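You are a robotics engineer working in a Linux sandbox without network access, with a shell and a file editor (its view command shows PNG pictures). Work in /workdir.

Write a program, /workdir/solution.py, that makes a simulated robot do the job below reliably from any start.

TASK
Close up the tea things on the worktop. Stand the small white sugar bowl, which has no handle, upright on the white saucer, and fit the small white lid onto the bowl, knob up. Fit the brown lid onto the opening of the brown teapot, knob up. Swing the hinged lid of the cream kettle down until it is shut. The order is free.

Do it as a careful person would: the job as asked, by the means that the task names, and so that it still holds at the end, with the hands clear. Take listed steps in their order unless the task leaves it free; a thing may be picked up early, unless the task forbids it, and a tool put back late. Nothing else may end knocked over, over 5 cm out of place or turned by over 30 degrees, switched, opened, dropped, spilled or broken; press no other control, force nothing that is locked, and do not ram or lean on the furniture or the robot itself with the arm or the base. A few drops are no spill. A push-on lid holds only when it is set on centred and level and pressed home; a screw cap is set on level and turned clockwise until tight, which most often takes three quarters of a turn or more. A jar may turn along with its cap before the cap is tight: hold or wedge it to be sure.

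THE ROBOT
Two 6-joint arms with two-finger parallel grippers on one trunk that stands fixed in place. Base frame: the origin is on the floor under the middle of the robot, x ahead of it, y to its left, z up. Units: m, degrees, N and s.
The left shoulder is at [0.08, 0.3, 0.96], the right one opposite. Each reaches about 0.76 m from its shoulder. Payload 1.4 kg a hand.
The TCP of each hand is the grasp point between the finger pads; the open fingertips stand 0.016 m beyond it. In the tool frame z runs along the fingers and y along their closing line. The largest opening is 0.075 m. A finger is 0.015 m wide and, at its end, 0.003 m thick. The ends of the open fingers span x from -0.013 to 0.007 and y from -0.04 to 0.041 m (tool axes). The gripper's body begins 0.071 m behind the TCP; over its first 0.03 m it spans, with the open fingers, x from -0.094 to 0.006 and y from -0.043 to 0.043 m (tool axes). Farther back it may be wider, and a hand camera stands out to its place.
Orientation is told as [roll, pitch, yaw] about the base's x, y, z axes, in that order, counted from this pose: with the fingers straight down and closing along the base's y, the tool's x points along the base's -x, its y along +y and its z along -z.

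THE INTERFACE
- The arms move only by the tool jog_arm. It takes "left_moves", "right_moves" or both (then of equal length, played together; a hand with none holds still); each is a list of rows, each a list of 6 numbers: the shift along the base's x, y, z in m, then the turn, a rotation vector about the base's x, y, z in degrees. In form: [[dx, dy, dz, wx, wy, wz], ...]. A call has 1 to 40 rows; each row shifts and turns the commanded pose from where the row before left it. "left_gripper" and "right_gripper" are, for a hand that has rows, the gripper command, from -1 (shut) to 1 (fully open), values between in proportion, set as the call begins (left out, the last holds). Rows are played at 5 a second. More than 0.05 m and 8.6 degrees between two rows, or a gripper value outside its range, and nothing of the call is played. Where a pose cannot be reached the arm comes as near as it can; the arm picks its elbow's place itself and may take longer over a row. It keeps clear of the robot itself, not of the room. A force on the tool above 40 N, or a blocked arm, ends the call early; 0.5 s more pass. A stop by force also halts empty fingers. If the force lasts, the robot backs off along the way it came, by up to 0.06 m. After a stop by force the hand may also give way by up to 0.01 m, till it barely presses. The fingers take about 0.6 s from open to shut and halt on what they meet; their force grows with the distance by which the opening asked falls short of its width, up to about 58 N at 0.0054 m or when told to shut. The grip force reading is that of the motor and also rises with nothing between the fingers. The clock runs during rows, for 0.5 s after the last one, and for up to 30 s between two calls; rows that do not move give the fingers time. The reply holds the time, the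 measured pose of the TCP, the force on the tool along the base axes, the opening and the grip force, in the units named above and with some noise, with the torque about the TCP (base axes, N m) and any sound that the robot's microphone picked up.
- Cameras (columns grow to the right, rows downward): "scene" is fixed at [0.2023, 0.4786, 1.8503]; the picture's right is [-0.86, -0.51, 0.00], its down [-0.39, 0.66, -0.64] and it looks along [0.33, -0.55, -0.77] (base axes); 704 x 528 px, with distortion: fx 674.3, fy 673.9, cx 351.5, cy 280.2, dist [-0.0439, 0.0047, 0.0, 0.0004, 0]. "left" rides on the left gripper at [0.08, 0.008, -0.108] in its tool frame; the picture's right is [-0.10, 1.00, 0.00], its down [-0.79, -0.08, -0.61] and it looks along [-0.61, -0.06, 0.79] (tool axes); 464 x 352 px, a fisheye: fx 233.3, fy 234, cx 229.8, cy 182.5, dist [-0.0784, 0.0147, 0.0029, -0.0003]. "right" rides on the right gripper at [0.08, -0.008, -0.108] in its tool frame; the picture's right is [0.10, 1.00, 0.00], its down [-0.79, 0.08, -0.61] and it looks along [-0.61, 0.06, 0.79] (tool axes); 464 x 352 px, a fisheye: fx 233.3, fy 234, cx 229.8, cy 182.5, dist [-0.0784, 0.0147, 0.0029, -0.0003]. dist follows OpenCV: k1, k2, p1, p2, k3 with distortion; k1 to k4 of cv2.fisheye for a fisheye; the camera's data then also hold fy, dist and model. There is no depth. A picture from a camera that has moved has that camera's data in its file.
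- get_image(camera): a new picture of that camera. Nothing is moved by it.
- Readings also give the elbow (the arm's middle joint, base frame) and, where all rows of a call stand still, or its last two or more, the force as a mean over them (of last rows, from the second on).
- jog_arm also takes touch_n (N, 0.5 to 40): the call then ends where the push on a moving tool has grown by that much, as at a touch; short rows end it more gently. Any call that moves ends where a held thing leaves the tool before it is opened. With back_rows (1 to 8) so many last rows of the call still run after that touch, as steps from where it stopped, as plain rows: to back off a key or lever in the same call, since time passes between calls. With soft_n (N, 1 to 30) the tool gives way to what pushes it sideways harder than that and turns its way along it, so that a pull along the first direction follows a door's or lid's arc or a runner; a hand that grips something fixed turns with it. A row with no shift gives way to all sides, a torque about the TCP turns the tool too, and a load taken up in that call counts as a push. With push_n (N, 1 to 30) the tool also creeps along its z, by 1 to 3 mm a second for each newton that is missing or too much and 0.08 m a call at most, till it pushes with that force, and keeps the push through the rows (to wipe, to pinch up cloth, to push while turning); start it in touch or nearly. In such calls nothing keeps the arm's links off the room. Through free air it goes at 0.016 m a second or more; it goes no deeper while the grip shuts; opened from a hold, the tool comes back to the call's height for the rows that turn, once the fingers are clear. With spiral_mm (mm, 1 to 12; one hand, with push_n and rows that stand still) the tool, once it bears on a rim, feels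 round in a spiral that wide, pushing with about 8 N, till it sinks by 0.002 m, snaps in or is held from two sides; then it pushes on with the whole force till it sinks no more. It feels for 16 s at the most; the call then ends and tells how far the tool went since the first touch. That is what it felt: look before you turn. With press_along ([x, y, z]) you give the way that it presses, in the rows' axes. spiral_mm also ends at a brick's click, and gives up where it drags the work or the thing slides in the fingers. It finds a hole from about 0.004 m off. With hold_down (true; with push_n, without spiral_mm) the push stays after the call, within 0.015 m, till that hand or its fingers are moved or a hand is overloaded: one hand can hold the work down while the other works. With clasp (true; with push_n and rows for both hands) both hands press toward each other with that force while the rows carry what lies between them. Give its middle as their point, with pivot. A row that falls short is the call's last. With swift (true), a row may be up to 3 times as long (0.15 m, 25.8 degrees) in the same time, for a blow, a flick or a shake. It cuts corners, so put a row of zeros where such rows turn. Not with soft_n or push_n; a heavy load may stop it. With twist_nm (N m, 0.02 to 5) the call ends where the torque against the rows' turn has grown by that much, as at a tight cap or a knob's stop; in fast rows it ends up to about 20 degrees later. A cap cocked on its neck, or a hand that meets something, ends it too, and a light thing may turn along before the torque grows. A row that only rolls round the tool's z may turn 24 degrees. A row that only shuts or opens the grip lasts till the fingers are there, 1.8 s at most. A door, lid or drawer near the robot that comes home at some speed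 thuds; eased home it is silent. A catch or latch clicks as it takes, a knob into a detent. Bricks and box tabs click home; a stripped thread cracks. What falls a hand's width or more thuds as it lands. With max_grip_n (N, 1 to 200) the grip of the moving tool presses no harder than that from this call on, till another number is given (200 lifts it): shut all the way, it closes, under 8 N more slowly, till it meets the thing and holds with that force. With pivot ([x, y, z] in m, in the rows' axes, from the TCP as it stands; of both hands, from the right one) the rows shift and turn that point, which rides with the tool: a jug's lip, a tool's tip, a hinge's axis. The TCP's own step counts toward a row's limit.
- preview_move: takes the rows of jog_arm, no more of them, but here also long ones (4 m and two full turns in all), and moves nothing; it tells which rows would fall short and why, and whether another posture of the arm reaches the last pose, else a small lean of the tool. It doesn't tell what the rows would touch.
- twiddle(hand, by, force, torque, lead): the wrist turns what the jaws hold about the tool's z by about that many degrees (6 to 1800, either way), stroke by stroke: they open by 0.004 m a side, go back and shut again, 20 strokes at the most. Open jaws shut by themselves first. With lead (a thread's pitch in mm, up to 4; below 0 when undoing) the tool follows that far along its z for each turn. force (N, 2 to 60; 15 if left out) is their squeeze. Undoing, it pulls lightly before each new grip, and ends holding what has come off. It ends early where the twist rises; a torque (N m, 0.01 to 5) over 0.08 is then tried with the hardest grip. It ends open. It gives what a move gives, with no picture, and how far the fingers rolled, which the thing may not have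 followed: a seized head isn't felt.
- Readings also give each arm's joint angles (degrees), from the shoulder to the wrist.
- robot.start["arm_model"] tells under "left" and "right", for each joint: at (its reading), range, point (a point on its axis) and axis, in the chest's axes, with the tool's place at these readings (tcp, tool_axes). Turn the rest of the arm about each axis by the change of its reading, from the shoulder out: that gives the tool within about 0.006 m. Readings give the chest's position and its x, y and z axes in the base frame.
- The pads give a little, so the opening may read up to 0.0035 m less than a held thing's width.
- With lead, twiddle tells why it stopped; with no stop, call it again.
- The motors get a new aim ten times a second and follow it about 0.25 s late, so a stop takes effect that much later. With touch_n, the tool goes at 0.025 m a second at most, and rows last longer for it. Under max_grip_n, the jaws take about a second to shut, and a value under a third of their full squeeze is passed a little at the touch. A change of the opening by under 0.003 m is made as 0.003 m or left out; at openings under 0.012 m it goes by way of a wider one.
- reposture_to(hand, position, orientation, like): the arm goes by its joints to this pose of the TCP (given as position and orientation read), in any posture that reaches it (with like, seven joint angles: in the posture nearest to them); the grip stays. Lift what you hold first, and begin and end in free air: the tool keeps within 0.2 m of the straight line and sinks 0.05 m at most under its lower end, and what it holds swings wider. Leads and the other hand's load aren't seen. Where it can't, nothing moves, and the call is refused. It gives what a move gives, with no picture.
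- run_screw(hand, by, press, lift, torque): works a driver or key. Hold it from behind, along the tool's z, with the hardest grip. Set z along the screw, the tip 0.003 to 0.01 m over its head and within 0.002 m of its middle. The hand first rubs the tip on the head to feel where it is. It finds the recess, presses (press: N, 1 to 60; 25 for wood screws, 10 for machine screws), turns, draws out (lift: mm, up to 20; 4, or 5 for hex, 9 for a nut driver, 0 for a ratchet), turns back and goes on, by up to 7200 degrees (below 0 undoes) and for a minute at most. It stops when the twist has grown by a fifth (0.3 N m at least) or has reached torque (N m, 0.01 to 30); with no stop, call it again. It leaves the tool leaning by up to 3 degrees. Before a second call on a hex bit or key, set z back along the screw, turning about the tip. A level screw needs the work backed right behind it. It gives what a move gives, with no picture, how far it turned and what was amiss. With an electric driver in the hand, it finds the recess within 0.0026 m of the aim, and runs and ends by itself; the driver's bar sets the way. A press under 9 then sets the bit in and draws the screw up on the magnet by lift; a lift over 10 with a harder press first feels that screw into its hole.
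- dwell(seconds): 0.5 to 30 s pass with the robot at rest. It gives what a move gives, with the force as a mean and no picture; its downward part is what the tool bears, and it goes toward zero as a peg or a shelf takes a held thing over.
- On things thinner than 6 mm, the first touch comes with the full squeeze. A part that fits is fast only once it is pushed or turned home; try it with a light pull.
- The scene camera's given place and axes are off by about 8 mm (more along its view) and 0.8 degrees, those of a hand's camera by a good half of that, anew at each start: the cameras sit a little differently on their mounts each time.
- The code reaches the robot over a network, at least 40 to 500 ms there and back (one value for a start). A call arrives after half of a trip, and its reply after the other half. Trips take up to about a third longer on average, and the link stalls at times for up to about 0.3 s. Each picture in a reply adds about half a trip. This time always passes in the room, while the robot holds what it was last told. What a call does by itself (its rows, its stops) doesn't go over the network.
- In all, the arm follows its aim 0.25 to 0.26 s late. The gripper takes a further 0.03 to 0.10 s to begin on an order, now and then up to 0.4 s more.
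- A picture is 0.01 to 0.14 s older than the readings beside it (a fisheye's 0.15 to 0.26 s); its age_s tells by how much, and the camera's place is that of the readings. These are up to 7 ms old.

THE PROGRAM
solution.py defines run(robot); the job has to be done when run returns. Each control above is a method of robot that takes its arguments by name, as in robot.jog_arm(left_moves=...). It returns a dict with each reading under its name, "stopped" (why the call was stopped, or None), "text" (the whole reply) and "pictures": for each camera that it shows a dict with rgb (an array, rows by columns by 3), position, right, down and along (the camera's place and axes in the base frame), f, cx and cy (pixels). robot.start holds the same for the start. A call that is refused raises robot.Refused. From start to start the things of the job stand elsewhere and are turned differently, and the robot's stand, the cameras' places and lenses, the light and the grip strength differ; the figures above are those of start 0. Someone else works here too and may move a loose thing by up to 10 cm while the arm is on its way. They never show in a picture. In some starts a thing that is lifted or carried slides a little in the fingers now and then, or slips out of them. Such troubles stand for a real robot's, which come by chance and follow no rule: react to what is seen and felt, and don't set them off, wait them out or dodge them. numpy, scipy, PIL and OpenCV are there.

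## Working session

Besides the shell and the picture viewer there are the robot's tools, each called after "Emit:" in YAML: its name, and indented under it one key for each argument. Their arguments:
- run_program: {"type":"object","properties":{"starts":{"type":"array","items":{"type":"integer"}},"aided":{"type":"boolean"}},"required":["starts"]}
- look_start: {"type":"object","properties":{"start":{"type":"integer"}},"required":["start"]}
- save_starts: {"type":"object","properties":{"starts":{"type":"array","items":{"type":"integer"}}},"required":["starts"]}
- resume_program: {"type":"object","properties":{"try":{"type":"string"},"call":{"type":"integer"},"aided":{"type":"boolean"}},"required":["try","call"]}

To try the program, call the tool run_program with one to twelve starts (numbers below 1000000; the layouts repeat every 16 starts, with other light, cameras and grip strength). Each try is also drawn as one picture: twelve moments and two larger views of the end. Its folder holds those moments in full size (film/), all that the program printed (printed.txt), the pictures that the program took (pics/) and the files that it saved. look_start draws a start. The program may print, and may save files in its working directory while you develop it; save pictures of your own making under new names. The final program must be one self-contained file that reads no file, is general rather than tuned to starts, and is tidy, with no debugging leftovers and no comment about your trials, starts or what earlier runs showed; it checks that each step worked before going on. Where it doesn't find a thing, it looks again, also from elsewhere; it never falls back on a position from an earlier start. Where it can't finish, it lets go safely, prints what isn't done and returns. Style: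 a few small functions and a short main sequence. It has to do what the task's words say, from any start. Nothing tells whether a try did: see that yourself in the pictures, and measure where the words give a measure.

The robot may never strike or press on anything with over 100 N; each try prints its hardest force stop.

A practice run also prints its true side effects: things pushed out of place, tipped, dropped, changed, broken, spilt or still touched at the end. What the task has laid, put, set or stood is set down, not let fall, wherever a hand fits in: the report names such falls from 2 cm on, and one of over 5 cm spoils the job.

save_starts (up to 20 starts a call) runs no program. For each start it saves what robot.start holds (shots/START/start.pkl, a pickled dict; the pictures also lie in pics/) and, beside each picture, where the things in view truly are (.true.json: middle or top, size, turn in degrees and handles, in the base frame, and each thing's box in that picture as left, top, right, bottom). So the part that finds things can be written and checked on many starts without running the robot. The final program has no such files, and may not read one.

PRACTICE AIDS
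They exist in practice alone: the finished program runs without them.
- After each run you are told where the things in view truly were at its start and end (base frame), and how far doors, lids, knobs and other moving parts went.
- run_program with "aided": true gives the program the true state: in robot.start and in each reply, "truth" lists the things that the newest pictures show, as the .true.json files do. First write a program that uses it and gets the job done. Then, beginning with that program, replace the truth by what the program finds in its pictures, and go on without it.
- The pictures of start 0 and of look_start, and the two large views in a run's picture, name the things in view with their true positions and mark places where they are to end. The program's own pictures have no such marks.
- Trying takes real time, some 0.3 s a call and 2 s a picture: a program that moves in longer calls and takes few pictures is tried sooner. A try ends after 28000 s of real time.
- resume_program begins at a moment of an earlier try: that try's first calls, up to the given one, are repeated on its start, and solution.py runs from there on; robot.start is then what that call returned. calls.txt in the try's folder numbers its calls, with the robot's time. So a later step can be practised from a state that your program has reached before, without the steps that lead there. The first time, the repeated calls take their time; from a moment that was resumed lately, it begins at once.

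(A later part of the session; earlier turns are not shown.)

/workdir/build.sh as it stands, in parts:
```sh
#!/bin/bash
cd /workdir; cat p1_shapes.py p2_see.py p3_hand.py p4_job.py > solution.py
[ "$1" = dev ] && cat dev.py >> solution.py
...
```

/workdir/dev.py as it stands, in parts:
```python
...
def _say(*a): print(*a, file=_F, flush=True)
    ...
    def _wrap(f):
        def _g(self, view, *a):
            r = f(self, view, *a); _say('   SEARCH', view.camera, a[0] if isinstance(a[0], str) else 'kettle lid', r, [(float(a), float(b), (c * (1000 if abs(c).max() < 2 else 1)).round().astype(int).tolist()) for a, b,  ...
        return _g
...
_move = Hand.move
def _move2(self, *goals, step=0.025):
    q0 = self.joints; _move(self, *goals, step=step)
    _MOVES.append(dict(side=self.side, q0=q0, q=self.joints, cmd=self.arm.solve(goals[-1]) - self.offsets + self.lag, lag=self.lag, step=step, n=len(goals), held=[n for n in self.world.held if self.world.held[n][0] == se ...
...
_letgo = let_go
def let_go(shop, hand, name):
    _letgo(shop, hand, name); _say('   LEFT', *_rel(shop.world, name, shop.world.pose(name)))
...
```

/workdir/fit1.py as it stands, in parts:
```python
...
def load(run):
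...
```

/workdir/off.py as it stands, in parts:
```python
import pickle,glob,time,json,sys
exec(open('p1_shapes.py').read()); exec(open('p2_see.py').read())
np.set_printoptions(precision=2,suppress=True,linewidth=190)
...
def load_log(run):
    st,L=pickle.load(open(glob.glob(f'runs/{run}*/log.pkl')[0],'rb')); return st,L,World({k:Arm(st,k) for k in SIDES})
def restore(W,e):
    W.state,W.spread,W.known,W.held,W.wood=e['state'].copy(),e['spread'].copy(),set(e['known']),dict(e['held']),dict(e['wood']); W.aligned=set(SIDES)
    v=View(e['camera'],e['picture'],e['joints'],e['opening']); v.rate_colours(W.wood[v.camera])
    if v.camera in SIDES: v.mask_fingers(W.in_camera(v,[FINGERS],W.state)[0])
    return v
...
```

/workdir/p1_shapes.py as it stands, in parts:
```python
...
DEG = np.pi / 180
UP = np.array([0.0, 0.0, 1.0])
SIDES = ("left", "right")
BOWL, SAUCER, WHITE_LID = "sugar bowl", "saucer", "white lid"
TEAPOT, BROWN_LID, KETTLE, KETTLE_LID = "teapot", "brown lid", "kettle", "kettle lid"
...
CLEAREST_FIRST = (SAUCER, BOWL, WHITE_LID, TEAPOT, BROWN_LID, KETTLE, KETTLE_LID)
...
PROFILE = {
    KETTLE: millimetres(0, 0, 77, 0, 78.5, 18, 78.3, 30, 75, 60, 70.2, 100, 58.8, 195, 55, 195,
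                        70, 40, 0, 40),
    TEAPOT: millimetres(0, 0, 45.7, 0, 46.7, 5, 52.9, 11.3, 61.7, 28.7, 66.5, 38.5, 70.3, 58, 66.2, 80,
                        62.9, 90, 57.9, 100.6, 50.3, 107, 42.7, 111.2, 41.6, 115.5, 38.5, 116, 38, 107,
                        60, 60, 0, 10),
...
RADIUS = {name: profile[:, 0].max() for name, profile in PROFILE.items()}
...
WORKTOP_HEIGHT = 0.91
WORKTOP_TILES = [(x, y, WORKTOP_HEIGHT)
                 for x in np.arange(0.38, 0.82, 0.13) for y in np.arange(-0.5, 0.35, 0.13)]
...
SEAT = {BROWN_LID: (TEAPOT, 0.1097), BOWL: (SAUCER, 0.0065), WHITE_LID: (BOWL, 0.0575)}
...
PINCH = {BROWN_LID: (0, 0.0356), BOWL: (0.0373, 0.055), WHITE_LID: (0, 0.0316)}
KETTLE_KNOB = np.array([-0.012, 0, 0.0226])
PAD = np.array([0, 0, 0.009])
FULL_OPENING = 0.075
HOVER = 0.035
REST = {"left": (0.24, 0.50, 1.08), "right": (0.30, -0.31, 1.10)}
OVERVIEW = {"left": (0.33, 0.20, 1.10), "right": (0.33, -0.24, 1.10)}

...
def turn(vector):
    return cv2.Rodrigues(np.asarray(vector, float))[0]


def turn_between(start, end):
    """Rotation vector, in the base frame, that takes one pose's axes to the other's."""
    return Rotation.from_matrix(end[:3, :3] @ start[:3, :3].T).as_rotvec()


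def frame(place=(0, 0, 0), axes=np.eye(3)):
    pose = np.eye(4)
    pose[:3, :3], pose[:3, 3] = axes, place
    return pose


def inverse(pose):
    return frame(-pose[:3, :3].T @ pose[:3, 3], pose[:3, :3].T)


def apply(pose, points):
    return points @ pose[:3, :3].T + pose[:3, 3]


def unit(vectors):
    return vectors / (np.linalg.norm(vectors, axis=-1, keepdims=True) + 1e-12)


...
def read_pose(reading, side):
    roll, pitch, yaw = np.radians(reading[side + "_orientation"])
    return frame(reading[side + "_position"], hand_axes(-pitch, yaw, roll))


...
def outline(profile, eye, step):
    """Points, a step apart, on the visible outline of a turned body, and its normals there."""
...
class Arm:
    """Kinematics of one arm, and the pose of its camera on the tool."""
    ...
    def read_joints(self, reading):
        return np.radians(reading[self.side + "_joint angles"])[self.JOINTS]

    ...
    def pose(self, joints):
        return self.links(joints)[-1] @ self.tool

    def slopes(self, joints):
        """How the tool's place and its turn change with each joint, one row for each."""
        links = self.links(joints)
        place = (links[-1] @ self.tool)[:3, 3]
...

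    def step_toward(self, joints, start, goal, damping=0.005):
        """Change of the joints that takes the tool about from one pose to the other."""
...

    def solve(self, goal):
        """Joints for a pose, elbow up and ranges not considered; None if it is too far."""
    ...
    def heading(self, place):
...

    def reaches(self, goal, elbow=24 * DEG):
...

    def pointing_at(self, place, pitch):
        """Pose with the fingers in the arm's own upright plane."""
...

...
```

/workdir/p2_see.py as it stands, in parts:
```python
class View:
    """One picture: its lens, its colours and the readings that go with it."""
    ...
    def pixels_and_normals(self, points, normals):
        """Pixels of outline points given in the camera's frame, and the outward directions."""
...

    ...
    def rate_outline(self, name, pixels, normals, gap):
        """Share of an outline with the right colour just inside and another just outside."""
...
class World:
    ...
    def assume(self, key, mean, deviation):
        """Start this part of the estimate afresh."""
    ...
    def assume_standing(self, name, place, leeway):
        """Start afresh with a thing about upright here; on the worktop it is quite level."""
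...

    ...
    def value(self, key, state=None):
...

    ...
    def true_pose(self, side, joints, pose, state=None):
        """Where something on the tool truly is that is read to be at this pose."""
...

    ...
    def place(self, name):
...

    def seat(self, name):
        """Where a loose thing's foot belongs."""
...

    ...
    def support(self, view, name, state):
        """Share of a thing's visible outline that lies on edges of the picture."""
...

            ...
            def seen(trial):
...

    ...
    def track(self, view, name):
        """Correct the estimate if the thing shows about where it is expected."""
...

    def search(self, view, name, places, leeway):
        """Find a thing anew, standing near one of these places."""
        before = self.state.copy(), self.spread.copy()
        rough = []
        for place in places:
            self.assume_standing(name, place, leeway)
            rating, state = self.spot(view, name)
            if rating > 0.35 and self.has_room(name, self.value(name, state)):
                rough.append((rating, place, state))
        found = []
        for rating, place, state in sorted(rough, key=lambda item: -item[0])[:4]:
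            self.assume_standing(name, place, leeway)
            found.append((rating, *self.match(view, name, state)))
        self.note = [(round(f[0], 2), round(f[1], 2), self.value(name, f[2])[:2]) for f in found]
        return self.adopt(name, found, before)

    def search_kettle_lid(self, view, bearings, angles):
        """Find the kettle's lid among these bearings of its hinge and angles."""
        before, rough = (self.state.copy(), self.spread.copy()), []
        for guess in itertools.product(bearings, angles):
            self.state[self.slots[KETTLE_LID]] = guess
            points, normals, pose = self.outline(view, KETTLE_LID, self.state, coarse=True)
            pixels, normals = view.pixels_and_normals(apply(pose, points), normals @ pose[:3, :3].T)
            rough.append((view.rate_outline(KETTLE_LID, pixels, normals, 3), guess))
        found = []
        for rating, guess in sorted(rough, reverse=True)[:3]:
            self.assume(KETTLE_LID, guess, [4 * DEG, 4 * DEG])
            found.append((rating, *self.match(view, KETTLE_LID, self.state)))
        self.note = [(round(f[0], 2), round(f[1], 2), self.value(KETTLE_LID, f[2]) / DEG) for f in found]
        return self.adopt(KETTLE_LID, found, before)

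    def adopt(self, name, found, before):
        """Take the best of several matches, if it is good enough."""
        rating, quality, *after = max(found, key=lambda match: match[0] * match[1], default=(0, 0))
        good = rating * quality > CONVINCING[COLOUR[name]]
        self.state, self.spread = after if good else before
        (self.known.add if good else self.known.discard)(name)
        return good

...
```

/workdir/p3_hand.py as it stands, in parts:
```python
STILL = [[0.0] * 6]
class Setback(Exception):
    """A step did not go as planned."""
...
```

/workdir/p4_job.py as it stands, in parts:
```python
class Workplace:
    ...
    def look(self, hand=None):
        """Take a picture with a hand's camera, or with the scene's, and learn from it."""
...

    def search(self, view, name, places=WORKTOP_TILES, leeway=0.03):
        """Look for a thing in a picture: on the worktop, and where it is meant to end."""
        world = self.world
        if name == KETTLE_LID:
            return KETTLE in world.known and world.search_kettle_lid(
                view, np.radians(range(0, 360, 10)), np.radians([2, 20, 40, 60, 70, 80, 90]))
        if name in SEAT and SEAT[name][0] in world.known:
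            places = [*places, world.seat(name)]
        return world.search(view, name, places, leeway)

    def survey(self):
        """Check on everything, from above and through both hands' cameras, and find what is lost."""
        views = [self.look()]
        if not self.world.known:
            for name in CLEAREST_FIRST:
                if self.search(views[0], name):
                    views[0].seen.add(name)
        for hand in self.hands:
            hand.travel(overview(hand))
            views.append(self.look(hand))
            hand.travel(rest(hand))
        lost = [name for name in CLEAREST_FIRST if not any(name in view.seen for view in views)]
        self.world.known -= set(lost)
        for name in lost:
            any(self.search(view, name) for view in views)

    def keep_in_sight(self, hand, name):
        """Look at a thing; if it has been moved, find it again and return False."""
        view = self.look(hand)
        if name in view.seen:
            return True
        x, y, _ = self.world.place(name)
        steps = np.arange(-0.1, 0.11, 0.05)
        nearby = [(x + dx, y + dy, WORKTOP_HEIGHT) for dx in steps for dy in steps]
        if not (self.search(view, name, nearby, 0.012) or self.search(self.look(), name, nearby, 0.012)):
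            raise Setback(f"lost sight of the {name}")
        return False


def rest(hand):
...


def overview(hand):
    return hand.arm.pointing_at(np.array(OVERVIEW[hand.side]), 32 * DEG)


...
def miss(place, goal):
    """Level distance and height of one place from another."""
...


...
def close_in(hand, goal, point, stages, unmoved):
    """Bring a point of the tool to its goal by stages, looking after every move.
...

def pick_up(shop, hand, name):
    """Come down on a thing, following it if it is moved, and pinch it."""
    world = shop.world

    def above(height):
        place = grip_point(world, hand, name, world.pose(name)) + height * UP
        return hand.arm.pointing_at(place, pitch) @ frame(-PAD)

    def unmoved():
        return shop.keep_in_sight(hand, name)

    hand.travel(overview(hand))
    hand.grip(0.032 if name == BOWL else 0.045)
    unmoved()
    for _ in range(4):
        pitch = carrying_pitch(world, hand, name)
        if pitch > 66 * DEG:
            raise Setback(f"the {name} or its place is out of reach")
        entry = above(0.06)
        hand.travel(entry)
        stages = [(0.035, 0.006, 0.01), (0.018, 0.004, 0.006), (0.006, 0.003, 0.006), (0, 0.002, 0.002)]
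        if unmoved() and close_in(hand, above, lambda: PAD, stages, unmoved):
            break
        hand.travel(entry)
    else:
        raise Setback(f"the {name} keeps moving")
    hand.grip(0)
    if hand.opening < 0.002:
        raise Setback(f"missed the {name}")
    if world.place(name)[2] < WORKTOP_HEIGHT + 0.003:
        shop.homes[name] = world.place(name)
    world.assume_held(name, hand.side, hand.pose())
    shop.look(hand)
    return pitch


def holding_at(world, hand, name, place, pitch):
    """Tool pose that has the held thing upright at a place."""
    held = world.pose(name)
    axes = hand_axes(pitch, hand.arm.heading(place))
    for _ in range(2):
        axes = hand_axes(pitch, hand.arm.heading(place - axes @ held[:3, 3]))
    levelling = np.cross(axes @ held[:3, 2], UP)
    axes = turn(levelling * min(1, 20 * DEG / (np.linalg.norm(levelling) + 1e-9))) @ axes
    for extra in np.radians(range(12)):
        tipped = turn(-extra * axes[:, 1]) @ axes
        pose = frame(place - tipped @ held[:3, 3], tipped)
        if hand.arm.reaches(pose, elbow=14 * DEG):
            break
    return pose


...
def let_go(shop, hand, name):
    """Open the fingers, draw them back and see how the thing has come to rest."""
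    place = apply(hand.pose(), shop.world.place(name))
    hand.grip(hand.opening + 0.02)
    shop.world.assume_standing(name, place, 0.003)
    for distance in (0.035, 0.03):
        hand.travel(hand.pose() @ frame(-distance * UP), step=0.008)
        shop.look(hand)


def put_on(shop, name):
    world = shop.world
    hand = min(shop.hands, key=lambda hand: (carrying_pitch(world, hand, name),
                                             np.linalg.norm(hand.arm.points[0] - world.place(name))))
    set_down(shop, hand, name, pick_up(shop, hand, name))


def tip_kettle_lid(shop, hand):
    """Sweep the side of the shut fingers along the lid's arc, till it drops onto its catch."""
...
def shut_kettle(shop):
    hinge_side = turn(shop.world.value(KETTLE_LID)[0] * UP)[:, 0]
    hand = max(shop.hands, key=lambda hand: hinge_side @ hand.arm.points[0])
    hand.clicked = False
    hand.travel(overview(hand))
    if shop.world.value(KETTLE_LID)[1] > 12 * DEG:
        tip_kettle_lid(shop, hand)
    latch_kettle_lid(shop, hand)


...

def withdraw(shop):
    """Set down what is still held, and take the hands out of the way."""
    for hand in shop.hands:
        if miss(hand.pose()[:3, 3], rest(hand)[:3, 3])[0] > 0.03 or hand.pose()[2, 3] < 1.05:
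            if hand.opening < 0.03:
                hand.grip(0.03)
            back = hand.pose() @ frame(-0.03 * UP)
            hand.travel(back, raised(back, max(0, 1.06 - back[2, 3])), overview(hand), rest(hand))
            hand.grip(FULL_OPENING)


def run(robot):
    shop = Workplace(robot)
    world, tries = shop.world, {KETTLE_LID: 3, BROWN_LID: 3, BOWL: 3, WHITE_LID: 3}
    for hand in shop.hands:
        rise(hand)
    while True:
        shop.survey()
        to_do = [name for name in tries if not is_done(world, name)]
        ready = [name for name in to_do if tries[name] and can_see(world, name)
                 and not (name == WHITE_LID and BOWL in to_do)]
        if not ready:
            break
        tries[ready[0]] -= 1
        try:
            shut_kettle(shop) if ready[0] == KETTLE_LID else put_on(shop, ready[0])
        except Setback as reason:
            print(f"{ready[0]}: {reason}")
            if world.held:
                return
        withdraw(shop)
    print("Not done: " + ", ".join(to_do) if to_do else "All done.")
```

```bash
cd /workdir && cat p1_shapes.py > solution.py; cat >> solution.py <<'E'
import pickle
np.set_printoptions(precision=1, suppress=True, linewidth=200)
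def run(robot):
    st=pickle.load(open('/workdir/shots/5/start.pkl','rb')); arm=Arm(st,'left'); r=robot.start
    A=arm.pose(np.radians([29.81,52.85,43.69,-8.53,91.94,-1.42])); B=arm.pose(np.radians([29.68,61.79,28.12,-1.86,92.04,-1.22]))
    D=np.r_[(B-A)[:3,3],np.degrees(turn_between(A,B))]
    for n,s in ((14,1),(14,-1),(8,1),(14,-1),(4,1),(14,-1)):
        r=robot.jog_arm(left_moves=[(s*D/n).tolist()]*n+[[0]*6]*2)
        print(n*s,arm.read_joints(r)/DEG,np.array(r['left_position'])*1000,np.array(r['left_mean force']),r['left_ft_torque'],[t['pivot'] for t in r['truth'] if t['name']=='kettle lid'],r['stopped'],'reach' in r['text'])
        if s>0:
            r=robot.dwell(seconds=1); print('    later',arm.read_joints(r)/DEG,np.array(r['left_position'])*1000)
E
```

```text
(no output)
```

Emit:
resume_program:
  try: "runs/016_start5"
  call: 38
  aided: true

```text
start 5: the program ran to its end; ended at 108 s after 9 calls; force stops 0; side effects: kettle lid is still touched; picture: runs/020_start5/film.png
truly, at the start (base frame, m): sugar bowl middle [0.55, -0.02, 0.942], turned 90.0 degrees; saucer middle [0.405, -0.185, 0.919], turned 12.0 degrees; sugar bowl lid middle [0.43, -0.03, 0.928], turned 90.0 degrees; teapot lid middle [0.429, -0.471, 0.93], turned 132.0 degrees; teapot middle [0.657, -0.306, 0.969], turned 139.0 degrees; kettle lid middle [0.699, 0.003, 1.166], turned to 81.8 degrees (shut 0.0, open 82.0); sponge middle [0.478, 0.09, 0.926]
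truly, at the end (base frame, m): sugar bowl middle [0.55, -0.02, 0.942], turned 90.0 degrees; saucer middle [0.405, -0.185, 0.919], turned 12.0 degrees; sugar bowl lid middle [0.43, -0.03, 0.928], turned 90.0 degrees; teapot lid middle [0.429, -0.471, 0.93], turned 132.0 degrees; teapot middle [0.657, -0.306, 0.969], turned 139.0 degrees; kettle lid middle [0.7, -0.046, 1.112], turned to 2.8 degrees (shut 0.0, open 82.0); kettle middle [0.7, -0.019, 1.008], turned 90.0 degrees; kettle switch middle [0.797, 0.005, 0.932], turned to 0.0 degrees (shut 0.0, open 14.0); dish soap middle [0.818, 0.15, 1.022], turned -90.0 degrees; sponge middle [0.478, 0.09, 0.926]; mug middle [0.85, -0.282, 0.957], turned 90.0 degrees; top pantry counter drawer middle [0.575, -0.219, 0.778], slid to 0.0 (shut 0.0, open 0.475)
truly, parts that move: kettle lid turns from 0 (shut) to 82 (open) degrees: 81.8 at the start, 2.5 to 81.8 on the way, 2.8 at the end; kettle switch turns from 0 (shut) to 14 (open) degrees: 0 at the start, 0 to 0 on the way, 0 at the end; top pantry counter drawer slides from 0 (shut) to 475 (open) mm: 0 at the start, 0 to 0 on the way, 0 at the end
14 [29.7 62.8 25.3 -0.1 92.  -1.4] [ 705.8  -59.9 1112.5] [ 1.7 -0.5  1.3] [0.04, 0.09, -0.01] [[0.7, 0.011, 1.109]] None False
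    later [29.7 62.8 25.4 -0.1 92.  -1.4] [ 705.8  -59.9 1112.4]
-14 [29.7 54.5 42.2 -9.1 92.  -1.4] [ 694.9  -54.1 1110.7] [ 9.6 -5.   1.1] [-0.1, -0.11, -0.03] [[0.7, 0.011, 1.109]] None False
8 [29.6 62.9 25.6 -0.3 92.  -1.4] [ 706.5  -60.  1110. ] [ 1.1 -0.8  0.8] [0.02, 0.09, -0.01] [[0.7, 0.011, 1.109]] None False
    later [29.6 62.9 25.7 -1.1 92.  -1.4] [ 706.8  -60.1 1112.2]
-14 [29.7 54.3 42.9 -9.7 92.  -1.4] [ 694.3  -54.6 1109.1] [11.6 -6.   1.8] [-0.05, -0.11, -0.02] [[0.7, 0.012, 1.109]] None False
4 [29.7 65.  24.7  0.7 92.  -1.4] [ 709.8  -62.2 1087.1] [ 0.7 -0.4  0.2] [0.08, 0.12, -0.02] [[0.7, 0.012, 1.109]] None False
    later [29.7 64.2 24.5 -2.4 92.  -1.4] [ 709.6  -62.  1112.8]
-14 [29.8 54.5 42.6 -9.5 92.  -1.4] [ 694.8  -54.8 1109. ] [ 9.4 -5.6  1.3] [-0.08, -0.1, -0.04] [[0.7, 0.012, 1.109]] None False
```

```bash
cd /workdir
cat > t20.py <<'E'
exec(open('off.py').read())
for f in sorted(glob.glob(f'runs/{sys.argv[1]}*/moves.pkl')):
  M=pickle.load(open(f,'rb'))
  for side in SIDES:
    m=[x for x in M if x['side']==side and x['n']==1 and not x['held']]
    if len(m)<8: continue
    lag=np.array([x['cmd']-x['q'] for x in m])/DEG; dq=np.array([x['q']-x['q0'] for x in m])/DEG; slow=np.array([x['step']<.013 for x in m])
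    out=[]
    for j in range(6):
        o=[]
        for sel in (dq[:,j]>.5,dq[:,j]<-.5):
            o.append(f'{np.median(lag[sel,j]):+.1f}~{np.std(lag[sel,j]):.1f}' if sel.sum()>1 else '   -    ')
        out.append('/'.join(o))
    print(f[5:15],side[0],len(m),' | '.join(out))
E
python t20.py 016
```

```text
016_start0 l 28 +0.3~0.2/-0.1~0.2 | +0.4~0.4/+0.1~0.5 | -0.3~0.5/-0.4~0.7 | -0.2~0.4/-0.3~0.3 |    -    /   -     | -0.2~0.1/+0.3~0.2
016_start0 r 22 +0.2~0.1/-0.1~0.2 | +0.4~0.1/-0.3~0.2 | +0.3~0.3/-0.7~0.2 | +0.4~0.2/-0.2~0.4 |    -    /   -     | -0.2~0.0/   -    
016_start1 l 30 +0.2~0.3/+0.0~0.3 | +0.3~0.2/-0.1~0.4 | +0.2~0.5/-0.0~0.4 | -0.5~0.3/-0.5~0.3 | -0.2~0.3/+0.3~0.3 | -0.2~0.3/+0.7~0.3
016_start1 r 25 +0.3~0.2/-0.2~0.2 | +0.1~0.1/-0.6~0.3 | +0.5~0.3/-0.3~0.1 | +0.4~0.3/-0.5~0.2 |    -    /+0.1~0.1 |    -    /-0.3~0.3
016_start5 l 31 +0.1~0.3/-0.2~0.2 | +0.2~1.0/-0.2~1.1 | -0.5~0.8/-0.0~1.6 | -0.5~0.9/-0.7~0.6 | -0.3~0.3/   -     | -0.5~0.6/-0.1~0.3
016_start5 r 15 +0.3~0.3/-0.0~0.3 | -0.1~0.2/-0.4~0.1 | +0.5~0.3/-0.6~0.2 | +0.4~0.3/-0.3~0.1 |    -    /   -     | -0.1~0.4/   -    
```

```bash
cd /workdir && python - <<'E'
s=open('p3_hand.py').read()
a=s.index("    SAG = ")
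s=s[:a]+'''    FRICTION = np.radians([0.2, 0.35, 0.45, 0.35, 0.1, 0.1])
    STIFFNESS = np.array([75, 75, 75, 10, 10, 10])

    def __init__(self, robot, world, side):
        self.robot, self.world, self.side, self.arm = robot, world, side, world.arms[side]
        self.reading, self.lag, self.clicked = robot.start, np.zeros(6), False
        self.aim = read_pose(self.reading, side)
        self.aimed_joints = self.joints
        self.goal, self.offsets = self.pose(), np.zeros(6)

    @property
    def joints(self):
        return self.arm.read_joints(self.reading)

    @property
    def opening(self):
        return self.reading[self.side + "_gripper_width"]

    @property
    def load(self):
        """Name of the thing that this hand is taken to hold, if any."""
        return next((name for name, hold in self.world.held.items() if hold[0] == self.side), None)

    def pose(self):
        return self.world.true_pose(self.side, self.joints, read_pose(self.reading, self.side))

    def view(self):
        picture = self.robot.get_image(camera=self.side)["pictures"][self.side]
        return View(self.side, picture, self.joints, self.opening)

    def jog(self, rows, **options):
        """Play rows of jog_arm; tells whether they were played to the end."""
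        for first in range(0, len(rows), 40):
            self.reading = self.robot.jog_arm(**{self.side + "_moves": rows[first:first + 40]}, **options)
            self.clicked |= "click" in self.reading["text"]
            if self.reading["stopped"] or "out of reach" in self.reading["text"]:
                self.aim, self.aimed_joints = read_pose(self.reading, self.side), self.joints
                return False
        return True

    def grip(self, opening):
        self.jog(STILL * 4, **{self.side + "_gripper": 2 * opening / FULL_OPENING - 1})

    def rows_to(self, joints, step):
        """Rows that take the commanded pose in a straight line to that of these joints.

        No joint turns fast, since the soft arm would go on moving long after its motors.
        """
        joints = np.clip(joints, self.arm.low + DEG, self.arm.high - DEG)
        aim = self.arm.pose(joints)
        shift, turning = (aim - self.aim)[:3, 3], turn_between(self.aim, aim)
        angle = max(np.linalg.norm(turning), np.abs(joints - self.aimed_joints).max())
        count = int(max(np.linalg.norm(shift), angle / 4) / step) + 1
        self.aim, self.aimed_joints = aim, joints
        return [(np.r_[shift, np.degrees(turning)] / count).tolist()] * count

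    def lead(self, joints, force):
        """How far the soft joints must be led ahead for the tool to bear an upward force."""
        return force * self.arm.slopes(joints)[:, 2] / self.STIFFNESS

    def move(self, goals, step, lag=None):
        """Go through true poses in straight lines, so far in each row."""
        solutions = [self.arm.solve(goal) for goal in goals]
        if any(joints is None for joints in solutions):
            raise Setback("out of reach")
        self.goal, self.offsets = goals[-1], self.world.value(self.side + " joints")
        rows, before = [], self.joints + self.offsets
        for joints in solutions:
            expected = self.FRICTION * np.tanh((joints - before) / DEG) + self.lead(joints, WEIGHT.get(self.load, 0))
            self.lag, before = expected if lag is None else lag, joints
            rows += self.rows_to(joints - self.offsets + self.lag, step)
        if not self.jog(rows + STILL * 3):
            raise Setback(self.reading["stopped"] or "out of reach")

    def travel(self, *goals, step=0.025):
        self.move(goals, step)

    def nudge(self, goal):
        """A short, slow move that makes up for how far the last one fell short."""
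        now = self.arm.pose(self.joints + self.offsets) @ inverse(self.arm.pose(self.joints))
        short = self.arm.step_toward(self.joints, now @ read_pose(self.reading, self.side), self.goal, 0.02)
        self.move([goal], 0.005, np.clip(self.lag + 0.8 * short, -3 * DEG, 3 * DEG))

    def press_down(self, joints, force):
        """Bear down for a moment from this posture, and come back to it."""
        lead = self.lead(joints, -force)
        shares = np.r_[np.linspace(0, 1, 11), 1, 1, 1, np.linspace(1, 0, 9)]
        if not self.jog([row for share in shares for row in self.rows_to(joints + share * lead, 0.033)]):
            self.jog(self.rows_to(joints, 0.01))
'''
open('p3_hand.py','w').write(s)

s=open('p1_shapes.py').read()
s=s.replace("KETTLE_KNOB = ","WEIGHT = {BROWN_LID: 1.0, BOWL: 1.5, WHITE_LID: 0.7}\nKETTLE_KNOB = ")
s=s.replace('''OVERVIEW = {"left": (0.33, 0.20, 1.10), "right": (0.33, -0.24, 1.10)}''','''OVERVIEWS = {"left": [(0.33, 0.20, 1.10), (0.30, 0.08, 1.16), (0.36, 0.30, 1.16)],
             "right": [(0.33, -0.24, 1.10), (0.30, -0.12, 1.16), (0.36, -0.31, 1.16)]}''')
open('p1_shapes.py','w').write(s)

s=open('p2_see.py').read()
a=s.index("    def search_kettle_lid"); b=s.index("    def adopt")
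s=s[:a]+'''    def search_kettle_lid(self, views):
        """Find the bearing and the angle of the kettle's lid; one picture would leave a doubt."""
        before, rough, found = (self.state.copy(), self.spread.copy()), [], []

        def rate(view):
            points, normals, pose = self.outline(view, KETTLE_LID, self.state, coarse=True)
            pixels, normals = view.pixels_and_normals(apply(pose, points), normals @ pose[:3, :3].T)
            return view.rate_outline(KETTLE_LID, pixels, normals, 3)

        def best_two(numbers):
            return np.mean(sorted(numbers)[-2:])

        for guess in itertools.product(np.radians(range(0, 360, 10)), np.radians([2, 20, 40, 60, 70, 80, 90])):
            self.state[self.slots[KETTLE_LID]] = guess
            rough.append((best_two(map(rate, views)), guess))
        for _, guess in sorted(rough, reverse=True)[:4]:
            self.state, self.spread = before[0].copy(), before[1].copy()
            self.assume(KETTLE_LID, guess, [5 * DEG, 5 * DEG])
            for view in views:
                self.track(view, KETTLE_LID)
            quality = best_two(self.support(view, KETTLE_LID, self.state) for view in views)
            found.append((best_two(map(rate, views)), quality, self.state, self.spread))
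        self.note = [(round(f[0], 2), round(f[1], 2), self.value(KETTLE_LID, f[2]) / DEG) for f in found]
        return self.adopt(KETTLE_LID, found, before)

'''+s[b:]
open('p2_see.py','w').write(s)

s=open('p4_job.py').read()
a=s.index("    def search(self"); b=s.index("    def keep_in_sight")
s=s[:a]+'''    def search(self, view, name, places=WORKTOP_TILES, leeway=0.03):
        """Look for a thing in a picture: on the worktop, and where it is meant to end."""
        if name in SEAT and SEAT[name][0] in self.world.known:
            places = [*places, self.world.seat(name)]
        return self.world.search(view, name, places, leeway)

    def survey(self):
        """Check on everything from above and through the hands' cameras, and find what is lost."""
        world, views = self.world, [self.look()]
        if not world.known:
            views[0].seen = {name for name in CLEAREST_FIRST[:-1] if self.search(views[0], name)}
        for number in range(3):
            for hand in self.hands:
                hand.travel(overview(hand, number))
                views.append(self.look(hand))
                hand.travel(rest(hand))
            world.known &= set().union(*(view.seen for view in views))
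            for name in CLEAREST_FIRST[:-1]:
                for view in views[-2:] + views[:1]:
                    if name not in world.known and self.search(view, name):
                        view.seen.add(name)
            if KETTLE in world.known and KETTLE_LID not in world.known and world.search_kettle_lid(views):
                views[0].seen.add(KETTLE_LID)
            if len(world.known) == len(PROFILE):
                break

'''+s[b:]
s=s.replace('''def overview(hand):
    return hand.arm.pointing_at(np.array(OVERVIEW[hand.side]), 32 * DEG)''','''def overview(hand, number=0):
    return hand.arm.pointing_at(np.array(OVERVIEWS[hand.side][number]), 32 * DEG)''')
s=s.replace("entry = above(0.06)","entry = above(HOVER) @ frame(-0.035 * UP)")
s=s.replace("    shop.look(hand)\n    return pitch\n","    shop.look(hand)\n")
a=s.index("def holding_at"); b=s.index("def let_go")
s=s[:a]+'''def holding_at(hand, place):
    """Tool pose that has the held thing upright at a place, or as nearly so as the arm can."""
    held = hand.world.pose(hand.load)
    up = held[:3, 2]
    ahead = unit(UP - up[2] * up)
    axes = level = np.array([ahead, np.cross(up, ahead), up])
    for _ in range(3):
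        axes = turn(hand.arm.heading(place - axes @ held[:3, 3]) * UP) @ level
    for extra in np.radians(range(12)):
        tipped = turn(-extra * axes[:, 1]) @ axes
        pose = frame(place - tipped @ held[:3, 3], tipped)
        if hand.arm.reaches(pose, elbow=14 * DEG):
            break
    return pose


def foot(hand):
    """Where the held thing's foot is."""
    return apply(hand.pose(), hand.world.place(hand.load))


def check_hold(hand):
    if hand.opening < 0.002:
        raise Setback("it slipped out of the fingers")


def carry(shop, hand, place):
    """Lift the held thing clear of what lies on its way, and take it over a place."""
    world, name, start = shop.world, hand.load, foot(hand)
    way = np.linspace(start, place, 20)[:, :2]
    tops = [world.place(other)[2] + PROFILE[other][:, 1].max() + 0.022
            for other in world.known - {name, KETTLE, KETTLE_LID}
            if np.linalg.norm(way - world.place(other)[:2], axis=1).min() < RADIUS[name] + RADIUS[other] + 0.01]
    level = max(place[2] + HOVER, *tops, WORKTOP_HEIGHT + 0.045)
    for goal in ([*start[:2], level], [*place[:2], level]):
        hand.travel(holding_at(hand, np.array(goal)), step=0.012)
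        check_hold(hand)
        shop.look(hand)


def set_down(shop, hand, name):
    """Take the held thing over its seat and lower it, centring it on the way."""
    world, base = shop.world, SEAT[name][0]

    def above(height):
        return holding_at(hand, world.seat(name) + height * UP)

    def unmoved():
        check_hold(hand)
        return shop.keep_in_sight(hand, base)

    for _ in range(4):
        carry(shop, hand, world.seat(name))
        stages = [(0.028, 0.003, 0.01), (0.016, 0.0013 if name != BOWL else 0.0025, 0.005)]
        if unmoved() and close_in(hand, above, lambda: world.place(name), stages, unmoved):
            for _ in range(2):
                hand.nudge(above(-0.003))
                unmoved()
                off, high = miss(foot(hand), world.seat(name))
                if high < 0.003:
                    break
            if high < 0.005 and off < 0.006:
                return let_go(shop, hand, name)
    raise Setback("it would not sit")


def put_back(shop, hand, name):
    """Set a held thing down where it was taken from."""
    carry(shop, hand, shop.homes[name])
    for height in (0.015, -0.003):
        hand.nudge(holding_at(hand, shop.homes[name] + height * UP))
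        shop.look(hand)
    let_go(shop, hand, name)


'''+s[b:]
s=s.replace("place = apply(hand.pose(), shop.world.place(name))\n    hand.grip(hand.opening + 0.02)","place = foot(hand)\n    hand.grip(hand.opening + 0.02)")
s=s.replace("    set_down(shop, hand, name, pick_up(shop, hand, name))","    pick_up(shop, hand, name)\n    set_down(shop, hand, name)")
s=s.replace('''    hand.clicked = False
    hand.travel(overview(hand))
    if shop.world.value(KETTLE_LID)[1] > 12 * DEG:
        tip_kettle_lid(shop, hand)
''','''    hand.clicked = False
    hand.travel(overview(hand))
    if shop.world.value(KETTLE_LID)[1] > 12 * DEG:
        tip_kettle_lid(shop, hand)
''')
s=s.replace('''    for hand in shop.hands:
        if miss(hand.pose()''','''    for hand in shop.hands:
        if hand.load and hand.opening > 0.002:
            put_back(shop, hand, hand.load)
        if hand.load:
            shop.world.assume_standing(hand.load, foot(hand), 0.03)
        if miss(hand.pose()''')
s=s.replace('''            if world.held:
                return
        withdraw(shop)''','''            withdraw(shop)
            world.known.discard(ready[0])
        withdraw(shop)''')
open('p4_job.py','w').write(s)

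s=open('dev.py').read()
s=s.replace("def _move2(self, *goals, step=0.025):\n    q0 = self.joints; _move(self, *goals, step=step)","def _move2(self, goals, step, lag=None):\n    q0 = self.joints; _move(self, goals, step, lag)")
s=s.replace("_say('   SEARCH', view.camera, a[0] if isinstance(a[0], str) else 'kettle lid'","_say('   SEARCH', *((view.camera, a[0]) if a else ('kettle lid',))")
open('dev.py','w').write(s)
E
./build.sh dev; cat > t21.py <<'E'
# kettle lid search on logged surveys
exec(open('off.py').read())
for run in sys.argv[1:]:
    st,L,W=load_log(run)
    for i,e in enumerate(L):
        if e['camera']=='scene' and i+2<len(L) and L[i+2]['camera']=='right':
            views=[restore(W,x) for x in L[i:i+3]]; t=time.time(); W.known.discard(KETTLE_LID)
            r=W.search_kettle_lid(views); print(run,i,r,[(float(a),float(b),c.round().tolist()) for a,b,c in W.note],[t['now'] for t in e['truth'] if t['name']=='kettle lid'],round(time.time()-t,1))
E
python t21.py 016_start0 016_start1 016_start5 | cut -c1-200
```

```text
016_start0 0 True [(0.68, 0.69, [90.0, 82.0]), (0.56, 0.36, [82.0, 68.0]), (0.69, 0.69, [90.0, 81.0]), (0.67, 0.67, [90.0, 81.0])] [81.8] 0.8
016_start0 12 True [(0.78, 0.82, [90.0, -0.0]), (0.78, 0.83, [80.0, -1.0]), (0.77, 0.82, [100.0, -1.0]), (0.76, 0.79, [110.0, -1.0])] [-0.0] 0.8
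016_start0 32 True [(0.76, 0.81, [79.0, -1.0]), (0.76, 0.81, [89.0, -1.0]), (0.76, 0.79, [99.0, -1.0]), (0.74, 0.81, [59.0, -1.0])] [-0.0] 0.8
016_start0 36 True [(0.8, 0.82, [90.0, -1.0]), (0.8, 0.81, [80.0, -1.0]), (0.8, 0.82, [69.0, -1.0]), (0.79, 0.81, [100.0, -1.0])] [-0.0] 0.9
016_start0 40 True [(0.74, 0.82, [90.0, -1.0]), (0.73, 0.81, [80.0, -1.0]), (0.74, 0.81, [100.0, -1.0]), (0.72, 0.79, [110.0, -1.0])] [-0.0] 0.9
016_start0 44 True [(0.74, 0.82, [90.0, -1.0]), (0.73, 0.82, [80.0, -1.0]), (0.74, 0.82, [99.0, -1.0]), (0.67, 0.75, [301.0, -1.0])] [-0.0] 0.9
016_start1 0 True [(0.67, 0.85, [91.0, 83.0]), (0.66, 0.85, [91.0, 82.0]), (0.66, 0.85, [91.0, 82.0]), (0.65, 0.83, [90.0, 82.0])] [81.8] 0.7
016_start1 6 True [(0.64, 0.82, [91.0, 82.0]), (0.64, 0.82, [91.0, 81.0]), (0.64, 0.82, [90.0, 81.0]), (0.63, 0.8, [90.0, 81.0])] [81.8] 0.7
016_start1 10 True [(0.7, 0.85, [91.0, 82.0]), (0.7, 0.85, [91.0, 82.0]), (0.69, 0.83, [90.0, 82.0]), (0.69, 0.83, [91.0, 82.0])] [82.0] 0.7
016_start1 14 True [(0.71, 0.85, [91.0, 82.0]), (0.7, 0.86, [91.0, 82.0]), (0.7, 0.85, [91.0, 82.0]), (0.7, 0.86, [90.0, 82.0])] [82.0] 0.8
016_start1 38 True [(0.64, 0.81, [91.0, 83.0]), (0.65, 0.81, [91.0, 82.0]), (0.63, 0.81, [91.0, 82.0]), (0.55, 0.42, [80.0, 62.0])] [82.0] 0.7
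016_start1 42 True [(0.67, 0.79, [91.0, 82.0]), (0.67, 0.79, [91.0, 82.0]), (0.65, 0.8, [90.0, 81.0]), (0.66, 0.79, [91.0, 82.0])] [82.0] 0.7
016_start1 46 True [(0.63, 0.8, [91.0, 82.0]), (0.65, 0.8, [91.0, 82.0]), (0.63, 0.8, [91.0, 82.0]), (0.63, 0.78, [91.0, 79.0])] [82.0] 0.8
016_start1 50 True [(0.66, 0.81, [91.0, 82.0]), (0.66, 0.79, [91.0, 80.0]), (0.65, 0.79, [91.0, 81.0]), (0.64, 0.76, [90.0, 79.0])] [82.0] 0.7
016_start5 0 True [(0.83, 0.85, [90.0, 82.0]), (0.83, 0.84, [90.0, 82.0]), (0.83, 0.84, [90.0, 82.0]), (0.83, 0.85, [90.0, 82.0])] [81.8] 0.7
016_start5 6 True [(0.88, 0.83, [101.0, 2.0]), (0.88, 0.83, [92.0, 2.0]), (0.88, 0.85, [110.0, 2.0]), (0.87, 0.8, [83.0, 2.0])] [2.8] 0.9
016_start5 19 True [(0.77, 0.53, [307.0, 4.0]), (0.69, 0.45, [318.0, 6.0]), (0.71, 0.52, [268.0, 9.0]), (0.75, 0.52, [247.0, 7.0])] [2.8] 0.8
016_start5 28 True [(0.77, 0.76, [120.0, 3.0]), (0.69, 0.5, [316.0, 4.0]), (0.75, 0.75, [112.0, 3.0]), (0.69, 0.51, [298.0, 4.0])] [2.8] 0.8
```

```bash
cd /workdir; ls; wc -l p1_shapes.py p2_see.py p3_hand.py p4_job.py dev.py; cat build.sh
```

```text
__pycache__
build.sh
cal_f.py
cams.pkl
cams2.pkl
dev.py
fit1.py
fit2.py
kin.py
off.py
p1_shapes.py
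p2_see.py
p3_hand.py
p4_job.py
pics
runs
scenes.pkl
shots
show.py
solution.py
start0
t1.py
t10.py
t11.py
t12.py
t13.py
t14.py
t15.py
t16.py
t17.py
t18.py
t19.py
t2.py
t20.py
t21.py
t3.py
t4.py
t5.py
t6.py
t7.py
t8.py
t9.py
tr.sh
v
vis.py
  245 p1_shapes.py
  397 p2_see.py
  101 p3_hand.py
  362 p4_job.py
   72 dev.py
 1177 total
#!/bin/bash
cd /workdir; cat p1_shapes.py p2_see.py p3_hand.py p4_job.py > solution.py
[ "$1" = dev ] && cat dev.py >> solution.py
python -m py_compile solution.py
```

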